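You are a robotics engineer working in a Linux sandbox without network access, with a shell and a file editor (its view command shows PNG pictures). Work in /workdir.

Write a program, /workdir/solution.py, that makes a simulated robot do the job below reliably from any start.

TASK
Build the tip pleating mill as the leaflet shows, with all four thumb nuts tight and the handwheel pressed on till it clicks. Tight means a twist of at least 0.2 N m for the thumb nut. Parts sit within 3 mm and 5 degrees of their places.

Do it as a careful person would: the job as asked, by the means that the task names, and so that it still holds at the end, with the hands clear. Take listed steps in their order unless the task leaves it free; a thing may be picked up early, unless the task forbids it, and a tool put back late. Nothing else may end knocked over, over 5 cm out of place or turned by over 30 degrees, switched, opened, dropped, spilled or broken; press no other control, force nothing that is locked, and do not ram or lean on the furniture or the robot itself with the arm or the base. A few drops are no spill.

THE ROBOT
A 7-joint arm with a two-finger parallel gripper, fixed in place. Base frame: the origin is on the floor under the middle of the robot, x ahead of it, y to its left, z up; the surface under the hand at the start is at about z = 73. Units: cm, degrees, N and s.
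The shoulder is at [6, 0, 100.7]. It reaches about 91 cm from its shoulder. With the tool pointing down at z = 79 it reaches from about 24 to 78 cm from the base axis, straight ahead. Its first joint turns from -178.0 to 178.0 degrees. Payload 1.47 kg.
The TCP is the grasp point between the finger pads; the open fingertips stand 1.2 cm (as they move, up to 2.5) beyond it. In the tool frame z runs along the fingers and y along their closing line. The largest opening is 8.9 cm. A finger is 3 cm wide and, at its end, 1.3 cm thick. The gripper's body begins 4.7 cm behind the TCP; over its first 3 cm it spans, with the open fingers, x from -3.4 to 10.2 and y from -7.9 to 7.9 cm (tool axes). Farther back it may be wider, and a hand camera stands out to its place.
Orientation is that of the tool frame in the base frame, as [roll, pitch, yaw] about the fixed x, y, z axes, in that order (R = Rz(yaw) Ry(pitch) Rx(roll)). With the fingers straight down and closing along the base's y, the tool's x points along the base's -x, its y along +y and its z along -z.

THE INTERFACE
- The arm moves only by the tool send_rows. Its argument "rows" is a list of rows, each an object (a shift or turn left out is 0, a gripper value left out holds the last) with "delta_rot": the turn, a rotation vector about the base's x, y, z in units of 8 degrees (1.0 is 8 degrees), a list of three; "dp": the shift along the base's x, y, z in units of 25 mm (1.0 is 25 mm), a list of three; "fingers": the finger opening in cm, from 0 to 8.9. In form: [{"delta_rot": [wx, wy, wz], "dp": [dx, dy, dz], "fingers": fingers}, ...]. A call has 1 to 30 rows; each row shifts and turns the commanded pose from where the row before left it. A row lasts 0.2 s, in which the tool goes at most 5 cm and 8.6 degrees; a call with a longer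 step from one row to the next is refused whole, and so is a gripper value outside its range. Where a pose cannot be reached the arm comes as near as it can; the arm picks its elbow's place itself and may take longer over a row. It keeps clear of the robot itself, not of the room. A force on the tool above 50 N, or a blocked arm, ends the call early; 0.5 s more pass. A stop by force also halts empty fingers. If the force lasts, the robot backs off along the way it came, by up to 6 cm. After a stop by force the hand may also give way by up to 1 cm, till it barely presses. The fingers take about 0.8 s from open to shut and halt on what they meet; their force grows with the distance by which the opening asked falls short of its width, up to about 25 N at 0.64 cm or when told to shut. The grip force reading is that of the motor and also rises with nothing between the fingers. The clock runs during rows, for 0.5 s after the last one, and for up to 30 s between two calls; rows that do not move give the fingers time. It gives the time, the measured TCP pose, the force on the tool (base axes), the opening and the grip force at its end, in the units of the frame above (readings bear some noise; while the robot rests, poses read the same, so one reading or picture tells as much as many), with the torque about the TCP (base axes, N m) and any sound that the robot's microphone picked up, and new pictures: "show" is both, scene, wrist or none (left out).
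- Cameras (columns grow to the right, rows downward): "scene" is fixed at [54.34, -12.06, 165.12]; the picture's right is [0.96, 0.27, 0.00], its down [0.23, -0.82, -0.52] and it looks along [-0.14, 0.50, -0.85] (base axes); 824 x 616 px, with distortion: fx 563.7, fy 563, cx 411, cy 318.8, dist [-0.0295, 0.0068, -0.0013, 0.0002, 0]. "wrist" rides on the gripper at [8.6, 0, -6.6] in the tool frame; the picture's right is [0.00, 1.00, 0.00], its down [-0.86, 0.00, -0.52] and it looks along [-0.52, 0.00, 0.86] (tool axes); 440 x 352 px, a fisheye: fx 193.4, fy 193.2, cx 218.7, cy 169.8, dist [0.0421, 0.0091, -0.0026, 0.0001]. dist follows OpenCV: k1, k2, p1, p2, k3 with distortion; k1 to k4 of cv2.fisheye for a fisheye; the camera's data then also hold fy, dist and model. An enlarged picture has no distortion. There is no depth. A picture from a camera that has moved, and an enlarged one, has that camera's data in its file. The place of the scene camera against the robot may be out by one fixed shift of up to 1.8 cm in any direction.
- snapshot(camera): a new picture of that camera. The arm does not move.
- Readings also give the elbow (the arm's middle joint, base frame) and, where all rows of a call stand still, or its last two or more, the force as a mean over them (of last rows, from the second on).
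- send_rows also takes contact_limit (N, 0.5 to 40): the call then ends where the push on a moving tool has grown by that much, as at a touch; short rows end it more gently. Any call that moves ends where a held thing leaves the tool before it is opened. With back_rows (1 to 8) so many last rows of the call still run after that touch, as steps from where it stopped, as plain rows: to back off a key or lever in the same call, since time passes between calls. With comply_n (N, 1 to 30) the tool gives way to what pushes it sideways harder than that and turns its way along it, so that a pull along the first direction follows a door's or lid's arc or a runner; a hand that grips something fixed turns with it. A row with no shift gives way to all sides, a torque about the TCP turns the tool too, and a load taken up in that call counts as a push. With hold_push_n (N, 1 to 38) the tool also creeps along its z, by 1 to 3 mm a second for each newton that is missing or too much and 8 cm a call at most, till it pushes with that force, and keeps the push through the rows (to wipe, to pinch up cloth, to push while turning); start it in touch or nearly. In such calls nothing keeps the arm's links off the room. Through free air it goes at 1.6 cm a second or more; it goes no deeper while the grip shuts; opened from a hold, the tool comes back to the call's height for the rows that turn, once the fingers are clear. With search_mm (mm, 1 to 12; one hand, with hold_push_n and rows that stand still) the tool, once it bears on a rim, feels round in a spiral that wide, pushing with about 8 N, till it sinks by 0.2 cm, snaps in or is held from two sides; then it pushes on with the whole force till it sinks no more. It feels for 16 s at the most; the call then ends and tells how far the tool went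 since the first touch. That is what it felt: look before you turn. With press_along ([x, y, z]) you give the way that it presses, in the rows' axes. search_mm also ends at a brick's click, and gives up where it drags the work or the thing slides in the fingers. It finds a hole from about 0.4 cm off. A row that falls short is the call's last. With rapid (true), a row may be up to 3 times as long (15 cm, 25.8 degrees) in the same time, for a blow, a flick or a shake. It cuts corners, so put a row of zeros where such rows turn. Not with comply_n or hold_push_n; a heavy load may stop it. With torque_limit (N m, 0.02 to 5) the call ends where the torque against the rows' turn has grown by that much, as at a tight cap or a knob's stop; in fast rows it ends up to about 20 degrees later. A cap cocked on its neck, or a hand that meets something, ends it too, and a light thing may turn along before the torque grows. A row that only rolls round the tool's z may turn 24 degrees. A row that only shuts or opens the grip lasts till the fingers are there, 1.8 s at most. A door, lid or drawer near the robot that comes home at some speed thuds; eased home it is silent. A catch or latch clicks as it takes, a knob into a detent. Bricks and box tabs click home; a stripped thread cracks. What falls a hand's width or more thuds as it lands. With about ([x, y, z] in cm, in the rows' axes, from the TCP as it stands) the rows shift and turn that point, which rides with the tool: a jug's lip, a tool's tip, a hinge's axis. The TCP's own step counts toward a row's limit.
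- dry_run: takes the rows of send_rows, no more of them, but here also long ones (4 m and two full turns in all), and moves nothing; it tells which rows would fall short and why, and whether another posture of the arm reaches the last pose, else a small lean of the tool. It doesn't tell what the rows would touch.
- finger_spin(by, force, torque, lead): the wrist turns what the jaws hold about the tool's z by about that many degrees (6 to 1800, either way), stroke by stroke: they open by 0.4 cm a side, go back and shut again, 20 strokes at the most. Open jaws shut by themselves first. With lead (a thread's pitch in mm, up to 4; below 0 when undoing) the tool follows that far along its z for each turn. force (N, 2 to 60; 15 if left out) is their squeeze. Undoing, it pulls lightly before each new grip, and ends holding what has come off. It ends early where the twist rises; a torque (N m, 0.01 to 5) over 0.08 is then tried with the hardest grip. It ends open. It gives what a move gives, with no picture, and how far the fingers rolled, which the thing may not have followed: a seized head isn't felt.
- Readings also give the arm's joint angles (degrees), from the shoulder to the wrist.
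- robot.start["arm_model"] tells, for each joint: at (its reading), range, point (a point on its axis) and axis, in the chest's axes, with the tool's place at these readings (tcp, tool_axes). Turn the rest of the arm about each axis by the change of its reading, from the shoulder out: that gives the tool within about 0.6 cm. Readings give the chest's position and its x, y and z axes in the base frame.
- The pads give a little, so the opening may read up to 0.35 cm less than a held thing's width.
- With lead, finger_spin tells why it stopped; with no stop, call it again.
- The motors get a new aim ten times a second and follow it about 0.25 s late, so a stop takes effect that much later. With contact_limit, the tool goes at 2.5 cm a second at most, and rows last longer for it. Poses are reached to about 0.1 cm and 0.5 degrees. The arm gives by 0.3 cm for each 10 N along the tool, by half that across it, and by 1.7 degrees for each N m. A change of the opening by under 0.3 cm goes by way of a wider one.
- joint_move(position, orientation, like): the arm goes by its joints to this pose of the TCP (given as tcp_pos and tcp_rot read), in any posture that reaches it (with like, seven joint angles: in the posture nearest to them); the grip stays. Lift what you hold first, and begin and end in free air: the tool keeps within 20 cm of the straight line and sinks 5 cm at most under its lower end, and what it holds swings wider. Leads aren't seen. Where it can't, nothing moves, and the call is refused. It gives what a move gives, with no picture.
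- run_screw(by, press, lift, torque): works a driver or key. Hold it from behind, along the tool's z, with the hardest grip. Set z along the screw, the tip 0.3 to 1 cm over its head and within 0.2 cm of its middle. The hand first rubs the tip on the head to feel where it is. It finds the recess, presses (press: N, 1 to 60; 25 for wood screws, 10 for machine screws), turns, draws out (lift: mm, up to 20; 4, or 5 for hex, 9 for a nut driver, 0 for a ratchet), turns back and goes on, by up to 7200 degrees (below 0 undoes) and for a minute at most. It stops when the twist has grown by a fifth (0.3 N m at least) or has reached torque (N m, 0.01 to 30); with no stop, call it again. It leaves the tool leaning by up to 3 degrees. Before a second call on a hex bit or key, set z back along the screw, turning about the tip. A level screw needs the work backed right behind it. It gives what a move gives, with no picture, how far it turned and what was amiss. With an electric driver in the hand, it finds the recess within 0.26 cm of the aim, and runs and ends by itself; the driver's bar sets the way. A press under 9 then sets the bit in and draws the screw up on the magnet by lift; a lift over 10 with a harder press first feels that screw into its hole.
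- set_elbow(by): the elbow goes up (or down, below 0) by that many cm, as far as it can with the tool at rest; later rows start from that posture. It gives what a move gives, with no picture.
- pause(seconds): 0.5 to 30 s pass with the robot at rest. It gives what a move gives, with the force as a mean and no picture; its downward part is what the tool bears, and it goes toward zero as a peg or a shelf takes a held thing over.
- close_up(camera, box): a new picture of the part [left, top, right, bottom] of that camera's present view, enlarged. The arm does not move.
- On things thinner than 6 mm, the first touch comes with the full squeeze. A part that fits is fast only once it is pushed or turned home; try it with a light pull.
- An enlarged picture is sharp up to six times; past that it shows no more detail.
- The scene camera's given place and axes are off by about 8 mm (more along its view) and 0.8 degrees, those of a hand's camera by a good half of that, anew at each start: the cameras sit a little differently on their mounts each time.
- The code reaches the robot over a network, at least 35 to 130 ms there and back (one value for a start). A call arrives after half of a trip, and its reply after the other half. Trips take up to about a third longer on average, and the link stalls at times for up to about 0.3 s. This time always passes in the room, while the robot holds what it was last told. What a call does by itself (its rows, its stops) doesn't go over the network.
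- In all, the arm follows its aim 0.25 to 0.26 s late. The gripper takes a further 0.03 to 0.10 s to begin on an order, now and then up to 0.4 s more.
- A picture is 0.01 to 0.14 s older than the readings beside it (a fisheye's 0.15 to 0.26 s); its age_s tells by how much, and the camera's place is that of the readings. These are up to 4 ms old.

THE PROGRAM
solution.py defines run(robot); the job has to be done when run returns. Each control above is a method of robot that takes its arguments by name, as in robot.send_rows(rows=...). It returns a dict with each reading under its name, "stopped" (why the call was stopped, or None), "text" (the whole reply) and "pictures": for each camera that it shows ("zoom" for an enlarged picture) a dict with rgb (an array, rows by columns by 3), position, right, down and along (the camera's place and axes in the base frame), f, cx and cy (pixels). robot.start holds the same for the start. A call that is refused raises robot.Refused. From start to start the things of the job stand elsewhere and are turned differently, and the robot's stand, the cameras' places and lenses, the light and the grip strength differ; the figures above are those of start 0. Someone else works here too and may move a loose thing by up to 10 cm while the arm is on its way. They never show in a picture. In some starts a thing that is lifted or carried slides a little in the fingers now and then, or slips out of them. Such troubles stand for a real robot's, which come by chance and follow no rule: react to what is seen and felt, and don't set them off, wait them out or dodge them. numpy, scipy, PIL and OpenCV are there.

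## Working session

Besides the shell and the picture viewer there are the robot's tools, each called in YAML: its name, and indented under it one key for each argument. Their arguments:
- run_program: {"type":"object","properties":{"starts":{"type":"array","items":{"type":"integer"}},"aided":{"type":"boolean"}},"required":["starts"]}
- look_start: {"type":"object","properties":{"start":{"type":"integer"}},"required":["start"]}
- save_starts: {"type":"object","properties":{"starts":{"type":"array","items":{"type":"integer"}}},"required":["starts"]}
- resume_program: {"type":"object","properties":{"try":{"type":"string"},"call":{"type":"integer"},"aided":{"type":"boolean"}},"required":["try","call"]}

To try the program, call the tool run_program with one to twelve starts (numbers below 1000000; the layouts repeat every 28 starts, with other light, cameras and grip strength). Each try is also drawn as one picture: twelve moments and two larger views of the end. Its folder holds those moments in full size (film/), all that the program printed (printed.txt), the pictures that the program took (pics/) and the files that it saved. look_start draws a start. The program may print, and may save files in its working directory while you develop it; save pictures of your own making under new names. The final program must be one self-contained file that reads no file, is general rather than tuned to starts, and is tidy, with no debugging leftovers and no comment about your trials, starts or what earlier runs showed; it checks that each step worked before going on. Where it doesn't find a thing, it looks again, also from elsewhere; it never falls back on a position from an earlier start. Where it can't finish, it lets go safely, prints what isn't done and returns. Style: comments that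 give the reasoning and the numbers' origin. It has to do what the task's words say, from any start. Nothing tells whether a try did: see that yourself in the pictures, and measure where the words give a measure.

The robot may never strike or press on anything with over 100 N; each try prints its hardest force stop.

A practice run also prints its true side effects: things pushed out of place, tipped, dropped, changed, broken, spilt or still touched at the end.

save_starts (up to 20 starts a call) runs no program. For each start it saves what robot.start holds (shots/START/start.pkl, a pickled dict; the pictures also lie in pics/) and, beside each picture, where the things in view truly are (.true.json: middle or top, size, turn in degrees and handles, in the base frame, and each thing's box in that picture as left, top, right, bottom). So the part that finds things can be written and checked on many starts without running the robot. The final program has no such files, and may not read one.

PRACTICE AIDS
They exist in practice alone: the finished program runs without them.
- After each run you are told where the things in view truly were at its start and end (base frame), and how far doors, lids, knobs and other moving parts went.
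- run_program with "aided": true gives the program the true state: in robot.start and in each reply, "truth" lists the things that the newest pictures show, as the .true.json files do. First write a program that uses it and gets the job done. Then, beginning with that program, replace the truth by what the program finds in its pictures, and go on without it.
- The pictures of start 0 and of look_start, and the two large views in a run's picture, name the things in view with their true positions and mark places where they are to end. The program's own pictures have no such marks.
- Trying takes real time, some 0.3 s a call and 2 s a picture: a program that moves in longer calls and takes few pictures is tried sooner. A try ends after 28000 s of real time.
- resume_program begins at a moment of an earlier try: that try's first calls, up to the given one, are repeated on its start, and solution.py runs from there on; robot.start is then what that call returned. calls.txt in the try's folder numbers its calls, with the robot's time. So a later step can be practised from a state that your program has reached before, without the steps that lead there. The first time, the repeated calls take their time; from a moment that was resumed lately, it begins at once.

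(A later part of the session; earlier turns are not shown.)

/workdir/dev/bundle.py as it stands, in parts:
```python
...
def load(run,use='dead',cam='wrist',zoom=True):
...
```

```bash
cd /workdir; cat dev/exp5.py dev/lib.py dev/col.py dev/bundle.py dev/mont.py
```

```text
import re
def brief(a,tag):
    t=a.reply['text']; t=';'.join(l for l in t.split('\n') if not re.match('chest|elbow|joint|tcp_',l))
    print(tag,np.round(apply(inverse(B),a.tool[:3,3]),2),np.round(turn_vector(a.tool[:3,:3]@a.aim[:3,:3].T),1),t,'|',a.reply['stopped'])
B=flat_pose(43.818,39.642,73,-45.017)
MOUNT=pose([-0.383,0.439,0.217],Rotation.from_rotvec([0.023,0.093,-0.129],degrees=True).as_matrix())
def fit(a,name,T,dofs=(0,1,5)):
    v=a.look_at(apply(T,SHAPES[name].corners),12)
    for sp in (.3,.1,.05):
        mv=[[slide(EX),slide(EY),slide(EZ),0,0,swing(EZ,T[:3,3])][i] for i in dofs]
        e=Edges(v,SHAPES[name],T,3*sp,step=.15); T=moved(T,mv,settle_edges([e],[e.rates(mv)],sp,sp/2,np.ones(len(mv))))
    return T
def travel(a,T,z=92,**k):
    hi=lambda X: a.drawn_in(shifted(X,EZ*max(0,z-X[2,3])))
    p=a.straight(a.aim,hi(a.aim))+a.arc(hi(a.aim),hi(T))+a.straight(hi(T),T)
    s=a.follow(p,**k)
    if s or np.linalg.norm(a.tool[:3,3]-T[:3,3])>.3: brief(a,'TRAVEL')
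def G(xy,tipz,az,w): return pose((*xy,tipz+tip_length(w)),pointing_down(az))
def best(a,T,g):
    c=[g,g@flat_pose(0,0,0,180)]
    return min(c,key=lambda g:abs(a.unfold(T@g)[5]))
def pick(a,name,T,g,w,dofs=(0,1,5)):
    print('slack',a.slack(T@g))
    travel(a,a.drawn_in(shifted(T@g,EZ*7),.3),fingers=min(w+1.6,8.9),rest=2)
    T=fit(a,name,T,dofs)
    a.move(a.drawn_in(shifted(T@g,EZ*3),.1)); a.move(T@g,step=.5,contact_limit=5); brief(a,'at '+name)
    a.grip(0); brief(a,'gripped'); a.look_at(apply(T,SHAPES[name].corners))
    g2=inverse(T)@a.tool; a.move(a.drawn_in(shifted(a.aim,EZ*2.5),.1)); return g2
def run(robot):
    a=Arm(robot); a.mount=MOUNT
    print(a.stretch,a.hand_length,a.wrist_offset)
    h=heading(-48)
    def put(name,T,g,w,to,zfree,dofs=(0,1,5),both=True):
        g=best(a,T,g) if both else g
        g2=pick(a,name,T,g,w,dofs)
        to=B@to
        if name.endswith('block'): to=min([to,to@flat_pose(0,0,0,180)],key=lambda t:abs(a.unfold(t@g)[5]))
        g2=pose(g2[:3,3]*[1,1,1],g[:3,:3]); 
        travel(a,shifted(to@g,EZ*(73+zfree-to[2,3])),rest=2); brief(a,'over')
        a.look_at(apply(a.tool@inverse(g),SHAPES[name].corners))
        a.move(shifted(to@g,-EZ*.3),step=.4,contact_limit=10); brief(a,'down want z %.2f'%((to@g)[2,3]-73))
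        return to
    def leave(w):
        a.grip(w+.9); a.move(shifted(a.aim,EZ*6)); 
    for T,s in [(flat_pose(56.08,51.4,73,-104.6),1),(flat_pose(49.5,57.55,73,106),-1)]:
        put('brown block',T,G((0,0),.75,90,1.8),1.8,flat_pose(s*5.6,0,3.6,0),12); leave(1.8)
    put('steel roller',flat_pose(62.14,35.165,75.28,-48.2),G((0,0),-.8,0,3),3,flat_pose(0,0,5.1,0),8); leave(3)
    for T,s in [(flat_pose(25.08,51.56,73,160),1)]:
        put('white block',T,G((0,0),1.5,90,1.8),1.8,flat_pose(s*5.6,0,5.1,0),12); leave(1.8)
    put('blue block',flat_pose(34.19,47.04,73,177.5),G((0,0),1.0,90,1.8),1.8,flat_pose(5.6,0,8.1,0),12); leave(1.8)
    put('thumb nut',flat_pose(46.55,19.76,73,0),G((0,0),.35,45,2.6),2.6,flat_pose(5.6,-2.8,10.1,45),12,(0,1),False)
    for i in range(4):
        a.note(robot.finger_spin(by=720,force=15,torque=.3,lead=1.0)); brief(a,'spin'); print(a.reply.keys())
        if a.reply['stopped']: break
    a.aim=a.tool.copy(); a.move(shifted(a.aim,EZ*6))
    T=flat_pose(73.564,30.183,76.35,-48.2)
    g=G((1.2,0),-.6,0,5); g=pose(R=turn(EX,14))@g
    print(a.slack(T@g))
    g2=pick(a,'handwheel',T,g,5)
    g=G((1.2,0),-.6,0,5)
    travel(a,B@flat_pose(10.6,0,5.1,0)@g,rest=2); brief(a,'before'); a.look_at(apply(a.tool@inverse(g),SHAPES['handwheel'].corners))
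    for lim in (5,10,20,30):
        a.move(B@flat_pose(8.0,0,5.1,0)@g,step=.15,contact_limit=lim); brief(a,'press %d'%lim)
        a.look_at(apply(a.tool@inverse(g),SHAPES['handwheel'].corners))
        if 'click' in a.reply['text']: break
    leave(5)
    a.look()
import glob,pickle,sys,json,os
for f in sorted(glob.glob('/workdir/src/*.py')): exec(compile(open(f).read(),f,'exec'))
sys.path.insert(0,'/workdir/dev')
from mont import mont
np.set_printoptions(precision=3,suppress=True,linewidth=170)
def draw(view,shape,T,col=(0,255,0),im=None,k=2,step=0.15,screens=()):
    if im is None: im=cv2.resize(view.rgb[...,::-1],None,fx=k,fy=k,interpolation=cv2.INTER_CUBIC)
    p,_=shape.edges(apply(inverse(T),view.eye),step)
    p=apply(T,p); p=p[~view.hidden(p,screens)]
    for u in view.project(p):
        if u[0]>-1e3: cv2.circle(im,tuple(int(x) for x in ((u+.5)*k-.5)*16),12,col,-1,cv2.LINE_AA,4)
    return im
exec(open('/workdir/dev/lib.py').read())
NAMES={'brown bearing block':'brown block','white bearing block':'white block','blue bearing block':'blue block'}
def true_pose(t):
    n=NAMES.get(t['name'],t['name']); c=np.array(t['centre'])
    if n not in SHAPES: return n,None
    if 'roller' in n: T=flat_pose(*c,t['yaw']-90)
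    elif n=='handwheel': T=flat_pose(*c,t['yaw']+90)
    else: T=flat_pose(*c,t['yaw'])
    return n,T@pose(-SHAPES[n].mid)
def sil(v,sh,T):
    m=np.zeros((v.height,v.width),np.uint8)
    for s in sh.all: cv2.fillConvexPoly(m,cv2.convexHull((v.project(apply(T,s.corners()))*16).astype(np.int32)),1,shift=4)
    return m
def scene(i):
    s=pickle.load(open(f'/workdir/shots/{i}/start.pkl','rb')); v=View(s['pictures']['scene'])
    th=[(*true_pose(t),t['box']) for t in json.load(open(f'/workdir/shots/{i}/pics/000_scene.true.json'))['things']]
    th=[t for t in th if t[1] is not None]
    from scipy.optimize import least_squares
    def res(x):
        v.set_mount(pose(x[:3],cv2.Rodrigues(x[3:])[0])); r=[]
        for n,T,b in th:
            px=v.project(apply(T,SHAPES[n].corners)); r+=list((px.min(0)+px.max(0))/2+.5-(np.array(b[:2])+b[2:])/2)
        return np.r_[r,x[:3]*.3]
    o=least_squares(res,np.zeros(6),loss='soft_l1'); res(o.x)
    return v,th,s
if __name__=='__main__':
  D={}
  for i in range(20):
    v,th,s=scene(i); L=np.log(cv2.GaussianBlur(v.rgb.astype('f4'),(0,0),.6)+6)
    F=np.dstack([L[...,0]-L[...,1],L[...,1]-L[...,2],L[...,1]])
    ring_=[]
    for n,T,b in th:
        if 'block' in n:
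            m=sil(v,SHAPES[n],T); ring_.append(F[(cv2.dilate(m,np.ones((31,31)))>0)&(cv2.dilate(m,np.ones((15,15)))==0)])
    wood=np.median(np.vstack(ring_),0); D.setdefault('woodabs',[]).append(wood[None]); D.setdefault('wood',[]).append(np.vstack(ring_)[::20]-wood)
    for n,T,b in th:
        m=cv2.erode(sil(v,SHAPES[n],T),np.ones((3,3)))>0; D.setdefault(n,[]).append(F[m]-wood)
        if n=='steel roller':
            p=apply(T,np.array([[x,y,-1.5] for x in np.arange(8,14,.5) for y in (-2,2.0,2.5)])); px=v.project(p).round().astype(int); px=px[v.inside(px)]; D.setdefault('board',[]).append(F[px[:,1],px[:,0]]-wood)
  for k,x in D.items():
    X=np.vstack(x); print('%-13s'%k,*[np.percentile(X[:,j],[3,15,50,85,97]).round(2) for j in range(3)])
exec(open('/workdir/dev/lib.py').read())
NOM=pose([8.63,0,-6.62],np.column_stack([EY,unit(np.array([-0.8562,0,-0.5167])),unit(np.array([-0.5167,0,0.8562]))]))
def load(run,use='dead',cam='wrist',zoom=True):
    L=pickle.load(open(glob.glob(f'/workdir/runs/{run}_*/log.pkl')[0],'rb')); V=[]; keys={}
    for p,r,b,c,T,*nm in L:
        if c==cam and (b is not None)==zoom:
            v=View(p); v.tool=T; v.r=r; v.name=nm[0] if nm else None
            if cam=='wrist':
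                if use=='dead': v.given=T@NOM
                if use=='mix': v.given=pose(v.given[:3,3],(T@NOM)[:3,:3])
            v.set_mount(np.eye(4)); v.key=keys.setdefault(T.tobytes(),len(keys)); V.append(v)
    return V
def six(T): return [slide(T[:3,i]) for i in range(3)]+[swing(T[:3,i],T[:3,3]) for i in range(3)]
from scipy.spatial import cKDTree
def bundle(V,make,par,free,T,dofs,mount,spreads,fit_mount=True,perview=False,step=0.3,PV=None,show=False):
    nk=max(v.key for v in V)+1; PV=np.zeros((nk,6)) if PV is None else PV
    for sp in spreads:
        rows=[];E=[]
        sh=make(par); shp=[make({**par,k:par[k]+1e-4}) for k in free]
        moves=[six(T)[i] for i in dofs]; cache={}
        for v in V:
            v.set_mount(mount@moved(np.eye(4),six(np.eye(4)),PV[v.key]))
            e=Edges(v,sh,T,3*sp,step=step)
            if e.count<5: continue
            C=-e.rates(six(v.T)); J=[e.rates(moves),C*fit_mount]
            eye=apply(inverse(T),v.eye); loc=apply(inverse(T),e.p)
            Js=np.zeros((e.count,len(free)))
            for i,s in enumerate(shp):
                ck=(i,v.given.tobytes())
                if ck not in cache:
                    p1=np.vstack([x[0] for so in s.solids for x in so.edges(eye,step)]+[ring(np.array(c,float),a,r,step/2)[0] for c,a,_,r in s.rims]); cache[ck]=(p1,cKDTree(p1))
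                p1,tr=cache[ck]; d,ix=tr.query(loc); ok=d<1e-3
                Js[:,i]=ok*((v.project(apply(T,p1[ix]))-e.px)*e.normal).sum(1)*1e4
            J.append(Js)
            Jp=np.zeros((e.count,nk*6)); Jp[:,v.key*6:v.key*6+6]=C*perview; J.append(Jp)
            rows.append(np.hstack(J));E.append(e)
        N=rows[0].shape[1]
        pri=np.zeros(N)+1; pri[-nk*6:]=np.tile([1/.04**2]*3+[1/.0025**2]*3,nk)*4
        x0=np.zeros(N); x0[-nk*6:]=PV.ravel()
        x=settle_edges(E,rows,sp,max(sp/2,.02),pri,x0)
        n=len(dofs); T=moved(T,moves,x[:n]); mount=mount@moved(np.eye(4),six(np.eye(4)),x[n:n+6])
        par={**par,**{k:par[k]+x[n+6+i] for i,k in enumerate(free)}}; PV+=x[-nk*6:].reshape(nk,6)
    for v in V: v.set_mount(mount@moved(np.eye(4),six(np.eye(4)),PV[v.key]))
    print('sup %.3f'%np.mean([e.support(.02) for e in E]),'T',T[:3,3],turn_vector(T[:3,:3]),'mount',mount[:3,3],turn_vector(mount[:3,:3]))
    if free: print({k:round(float(par[k]),2) for k in free})
    if perview:
        X=np.hstack([PV[:,:3],np.degrees(PV[:,3:])]); print('pv std',X.std(0))
        if show: print(X)
    return par,T,mount
def make_base(p):
    S=[Box([-p['w'],p['y0'],0],[p['w'],p['y1'],p['t']])]
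    for s in (-1,1):
        S.append(Box([s*p['px']-p['pw'],-p['pl'],p['t']],[s*p['px']+p['pw'],p['pl'],p['ph']]))
        for t in (-1,1): S.append(Rod(2,[s*p['sx'],t*p['sy']],p['sr'],p['ph'],p['sh']))
        S.append(Box([s*p['fx0'],p['fy0'],p['t']],[s*p['fx1'],p['fy1'],p['fh']]))
    for y in (p['g1'],p['g2']):
        S.append(Rod(2,[p['gx'],y],p['gr'],p['t'],p['gh'])); S.append(Rod(2,[p['gx'],y],p['pr'],p['gh'],p['pinh']))
    S.append(Box([p['rx0'],p['ry0'],p['t']],[p['rx1'],p['ry1'],p['rh']]))
    return Shape(S)
P0=dict(w=8,y0=-11.5,y1=11,t=1,px=5.6,pw=1.15,pl=4,ph=3.4,sx=5.6,sy=2.8,sr=.3,sh=10.8,fx0=3,fx1=3.3,fy0=4.2,fy1=10.2,fh=1.5,g1=-5.2,g2=-8.8,gx=-1.95,gr=.8,gh=6,pr=.28,pinh=7,rx0=1.2,rx1=2.2,ry0=-7.8,ry1=-6.2,rh=6)
import sys,cv2,numpy as np
def mont(ims,cols,w=None,out=None):
    ims=[cv2.imread(i) if isinstance(i,str) else i for i in ims]
    if w: ims=[cv2.resize(i,(w,int(i.shape[0]*w/i.shape[1])),interpolation=cv2.INTER_AREA if w<i.shape[1] else cv2.INTER_CUBIC) for i in ims]
    H=max(i.shape[0] for i in ims);W=max(i.shape[1] for i in ims)
    rows=(len(ims)+cols-1)//cols
    M=np.zeros((rows*H,cols*W,3),np.uint8)
    for k,i in enumerate(ims): M[k//cols*H:k//cols*H+i.shape[0],k%cols*W:k%cols*W+i.shape[1]]=i
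    cv2.imwrite(out or '/workdir/pics/m.png',M)
if __name__=='__main__': mont(sys.argv[3:],int(sys.argv[1]),int(sys.argv[2]))
```

View /workdir/start0/pics/000_scene.png

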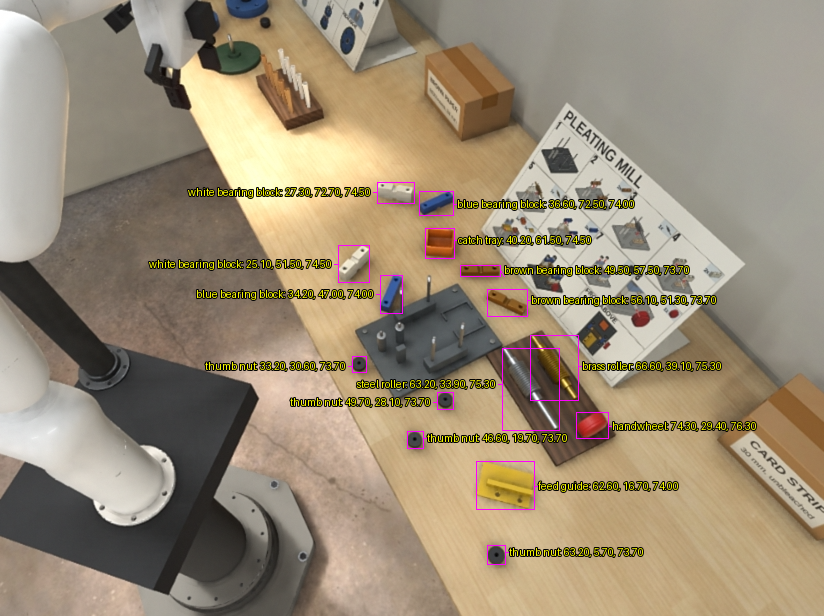

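```bash
cd /workdir; python dev/mont.py 3 660 shots/{1,2,3,4,5,6,7,8,9}/pics/000_scene.png; cat shots/3/pics/000_scene.true.json | head -c 3000; cat runs/010_start0/calls.txt | tail -20; ls runs/010_start0 runs/010_start0/pics
```

```text
{"time_s": 0.0, "things": [{"name": "brown bearing block", "centre": [13.0, 53.0, 73.7], "size": [1.8, 7.6, 1.5], "yaw": 159.0, "tilt": 0, "foot_top_z": [73.0, 74.5], "box": [200, 312, 234, 354]}, {"name": "brown bearing block", "centre": [22.7, 66.7, 73.7], "size": [1.8, 7.6, 1.5], "yaw": 30.0, "tilt": 0, "foot_top_z": [73.0, 74.5], "box": [267, 254, 298, 289]}, {"name": "white bearing block", "centre": [18.4, 45.3, 74.5], "size": [1.8, 7.6, 3.0], "yaw": -154.0, "tilt": 0, "foot_top_z": [73.0, 76.0], "box": [231, 340, 263, 390]}, {"name": "white bearing block", "centre": [35.6, 77.8, 74.5], "size": [1.8, 7.6, 3.0], "yaw": 23.0, "tilt": 0, "foot_top_z": [73.0, 76.0], "box": [342, 205, 369, 244]}, {"name": "blue bearing block", "centre": [7.2, 64.5, 74.0], "size": [1.8, 7.6, 2.0], "yaw": -29.0, "tilt": 0, "foot_top_z": [73.0, 75.0], "box": [171, 263, 209, 303]}, {"name": "blue bearing block", "centre": [34.7, 57.8, 74.0], "size": [1.8, 7.6, 2.0], "yaw": -104.0, "tilt": 0, "foot_top_z": [73.0, 75.0], "box": [329, 293, 377, 315]}, {"name": "steel roller", "centre": [55.9, 32.1, 75.3], "size": [2.9, 2.9, 16.9], "yaw": 61.0, "tilt": 90, "foot_top_z": [73.7, 76.8], "box": [449, 397, 564, 445]}, {"name": "brass roller", "centre": [57.3, 38.1, 75.3], "size": [2.9, 2.9, 13.8], "yaw": 61.0, "tilt": 90, "foot_top_z": [73.7, 76.8], "box": [464, 367, 555, 404]}, {"name": "feed guide", "centre": [56.2, 15.1, 74.0], "size": [5.6, 8.4, 2.1], "yaw": -141.0, "tilt": 0, "foot_top_z": [73.0, 75.1], "box": [489, 502, 568, 576]}, {"name": "catch tray", "centre":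 [46.8, 53.2, 74.5], "size": [5.6, 5.0, 3.0], "yaw": 37.0, "tilt": 0, "foot_top_z": [73.0, 76.0], "box": [406, 296, 451, 340]}, {"name": "handwheel", "centre": [67.9, 31.4, 76.3], "size": [5.0, 5.0, 2.1], "yaw": -119.0, "tilt": 90, "foot_top_z": [73.6, 78.9], "box": [579, 396, 603, 433]}, {"name": "thumb nut", "centre": [32.7, 50.4, 73.7], "size": [2.6, 2.6, 1.5], "yaw": 30.0, "tilt": 0, "foot_top_z": [73.0, 74.5], "box": [333, 330, 350, 346]}, {"name": "thumb nut", "centre": [27.5, 29.0, 73.7], "size": [2.6, 2.6, 1.5], "yaw": -71.0, "tilt": 0, "foot_top_z": [73.0, 74.5], "box": [294, 445, 314, 465]}, {"name": "thumb nut", "centre": [78.4, 23.8, 73.7], "size": [2.6, 2.6, 1.5], "yaw": -178.0, "tilt": 0, "foot_top_z": [73.0, 74.5], "box": [666, 456, 687, 476]}, {"name": "thumb nut", "centre": [39.8, 28.6, 73.7], "size": [2.6, 2.6, 1.5], "yaw": -133.0, "tilt": 0, "foot_top_z": [73.0, 74.5], "box": [384, 443, 403, 462]}]}77 279.9 s send_rows
78 280.0 s close_up
79 281.0 s send_rows
80 282.8 s send_rows
81 284.6 s send_rows
82 284.7 s close_up
83 285.6 s send_rows
84 289.6 s send_rows
85 289.7 s close_up
86 294.2 s send_rows
87 294.3 s close_up
88 295.5 s send_rows
89 295.6 s close_up
90 296.8 s send_rows
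91 296.9 s close_up
92 298.1 s send_rows
93 298.2 s close_up
94 300.1 s send_rows
95 301.1 s send_rows
96 301.1 s snapshot
runs/010_start0:
calls.txt
film
film.png
pics
printed.txt
solution.py

runs/010_start0/pics:
000_scene.json
000_scene.png
000_wrist.json
000_wrist.png
004_zoom.json
004_zoom.png
009_zoom.json
009_zoom.png
012_zoom.json
012_zoom.png
019_zoom.json
019_zoom.png
023_zoom.json
023_zoom.png
027_zoom.json
027_zoom.png
034_zoom.json
034_zoom.png
038_zoom.json
038_zoom.png
042_zoom.json
042_zoom.png
049_zoom.json
049_zoom.png
053_zoom.json
053_zoom.png
057_zoom.json
057_zoom.png
064_zoom.json
064_zoom.png
068_zoom.json
068_zoom.png
072_zoom.json
072_zoom.png
079_zoom.json
079_zoom.png
083_zoom.json
083_zoom.png
087_zoom.json
087_zoom.png
099_zoom.json
099_zoom.png
103_zoom.json
103_zoom.png
107_zoom.json
107_zoom.png
109_zoom.json
109_zoom.png
111_zoom.json
111_zoom.png
113_zoom.json
113_zoom.png
115_zoom.json
115_zoom.png
118_wrist.json
118_wrist.png
```

View /workdir/pics/m.png

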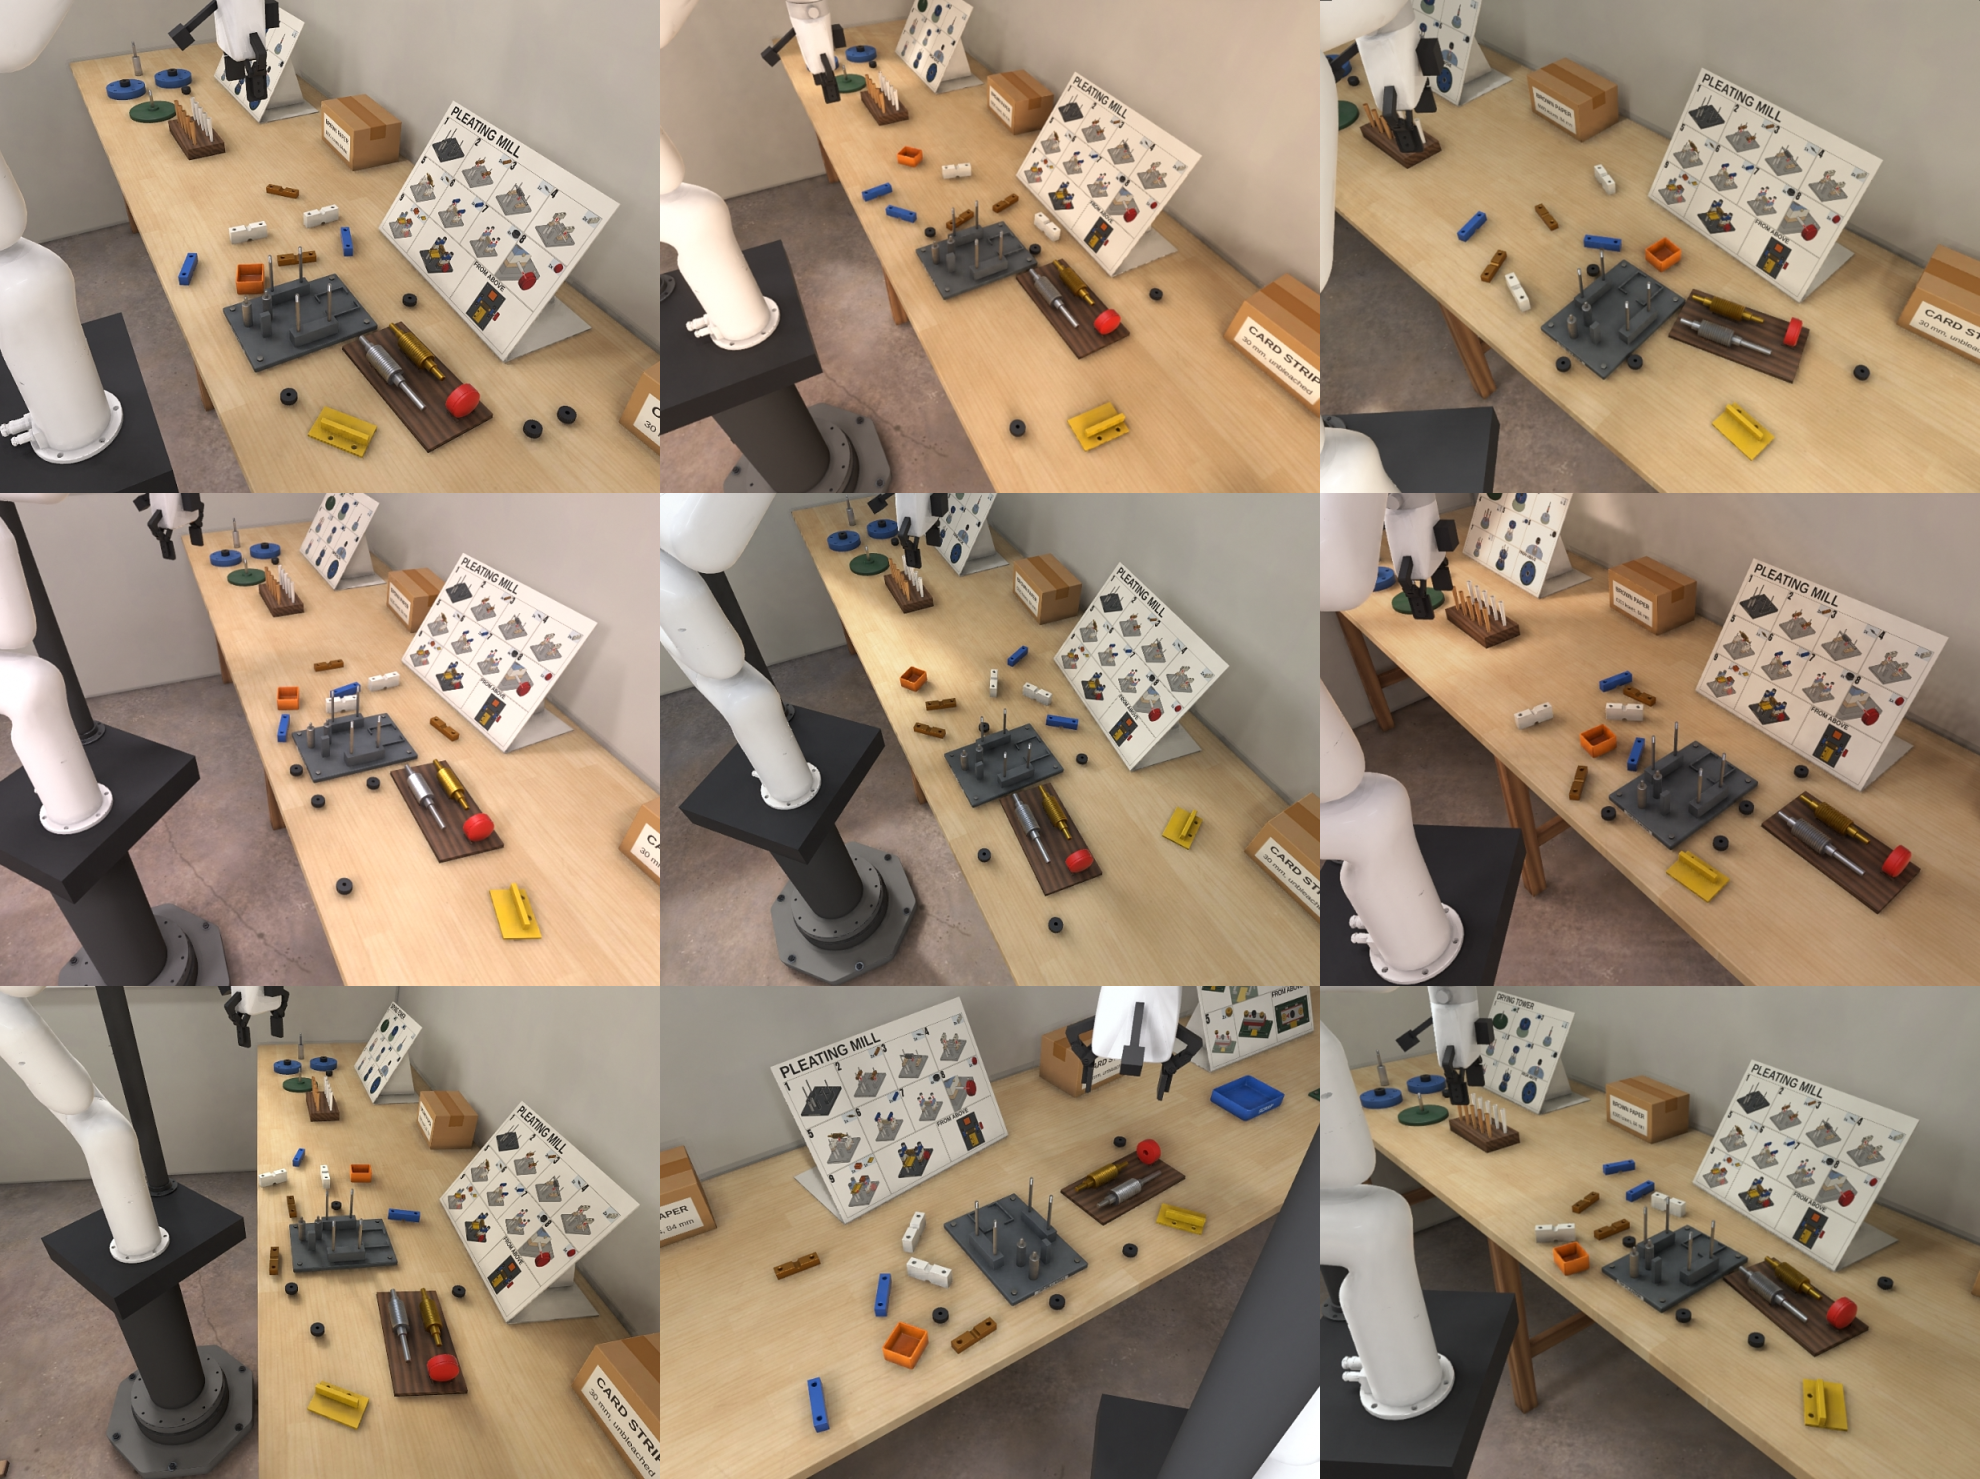

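```bash
cd /workdir; python dev/mont.py 4 500 shots/{10,11,12,13,14,15,16,17,18,19}/pics/000_scene.png runs/010_start0/pics/118_wrist.png start0/pics/000_wrist.png; python - <<'E'
import pickle
for i in range(20):
    s=pickle.load(open(f'/workdir/shots/{i}/start.pkl','rb')); p=s['pictures']['scene']
    print(i,s['tcp_pos'],s['joint angles'][6],[round(x) for x in p['position']],round(p['f']),p['rgb'].shape,s['pictures']['wrist']['rgb'].shape,round(s['pictures']['wrist']['f']))
print(s.keys())
E
```

```text
0 [2.93, 51.3, 111.54] -86.4 [54, -12, 165] 564 (616, 824, 3) (352, 440, 3) 193
1 [43.43, 24.56, 110.01] -146.6 [14, -64, 145] 731 (616, 824, 3) (352, 440, 3) 193
2 [35.35, 31.78, 102.2] -132.8 [20, -70, 148] 589 (616, 824, 3) (352, 440, 3) 193
3 [10.13, 45.61, 112.18] -95.2 [37, -26, 159] 714 (616, 824, 3) (352, 440, 3) 193
4 [-3.33, 51.07, 105.0] -79.6 [78, -39, 144] 645 (616, 824, 3) (352, 440, 3) 193
5 [22.35, 42.08, 109.84] -111.4 [66, -42, 157] 595 (616, 824, 3) (352, 440, 3) 193
6 [2.26, 42.13, 105.61] -85.1 [39, -41, 150] 729 (616, 824, 3) (352, 440, 3) 193
7 [13.0, 35.13, 112.32] -101.9 [85, -35, 139] 564 (616, 824, 3) (352, 440, 3) 193
8 [43.97, 24.93, 107.43] -146.7 [-30, 27, 152] 747 (616, 824, 3) (352, 440, 3) 193
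9 [5.71, 44.35, 102.02] -89.8 [42, -58, 138] 747 (616, 824, 3) (352, 440, 3) 193
10 [47.36, 21.8, 102.8] -152.2 [-22, 59, 157] 735 (616, 824, 3) (352, 440, 3) 193
11 [39.75, 23.72, 105.62] -142.8 [87, -45, 138] 615 (616, 824, 3) (352, 440, 3) 193
12 [36.57, 2.79, 110.37] -137.6 [-18, 51, 146] 712 (616, 824, 3) (352, 440, 3) 193
13 [13.75, 42.59, 102.08] -100.4 [51, -63, 173] 814 (616, 824, 3) (352, 440, 3) 193
14 [38.9, -6.25, 111.18] -152.8 [-18, 56, 137] 694 (616, 824, 3) (352, 440, 3) 193
15 [38.73, -0.85, 107.79] -143.0 [76, -31, 148] 698 (616, 824, 3) (352, 440, 3) 193
16 [43.63, 15.04, 101.99] -143.3 [-14, 69, 160] 641 (616, 824, 3) (352, 440, 3) 193
17 [20.42, 48.9, 104.04] -106.5 [42, -30, 166] 648 (616, 824, 3) (352, 440, 3) 193
18 [37.38, 13.1, 104.13] -135.4 [-53, 46, 159] 814 (616, 824, 3) (352, 440, 3) 193
19 [11.89, 51.7, 104.76] -96.4 [51, -13, 167] 774 (616, 824, 3) (352, 440, 3) 193
dict_keys(['stopped', 'text', 'time', 'tcp_pos', 'tcp_rot', 'contact_force', 'ft_torque', 'opening', 'finger_force', 'joint angles', 'elbow', 'chest position', 'chest axes', 'pictures', 'arm_model'])
```

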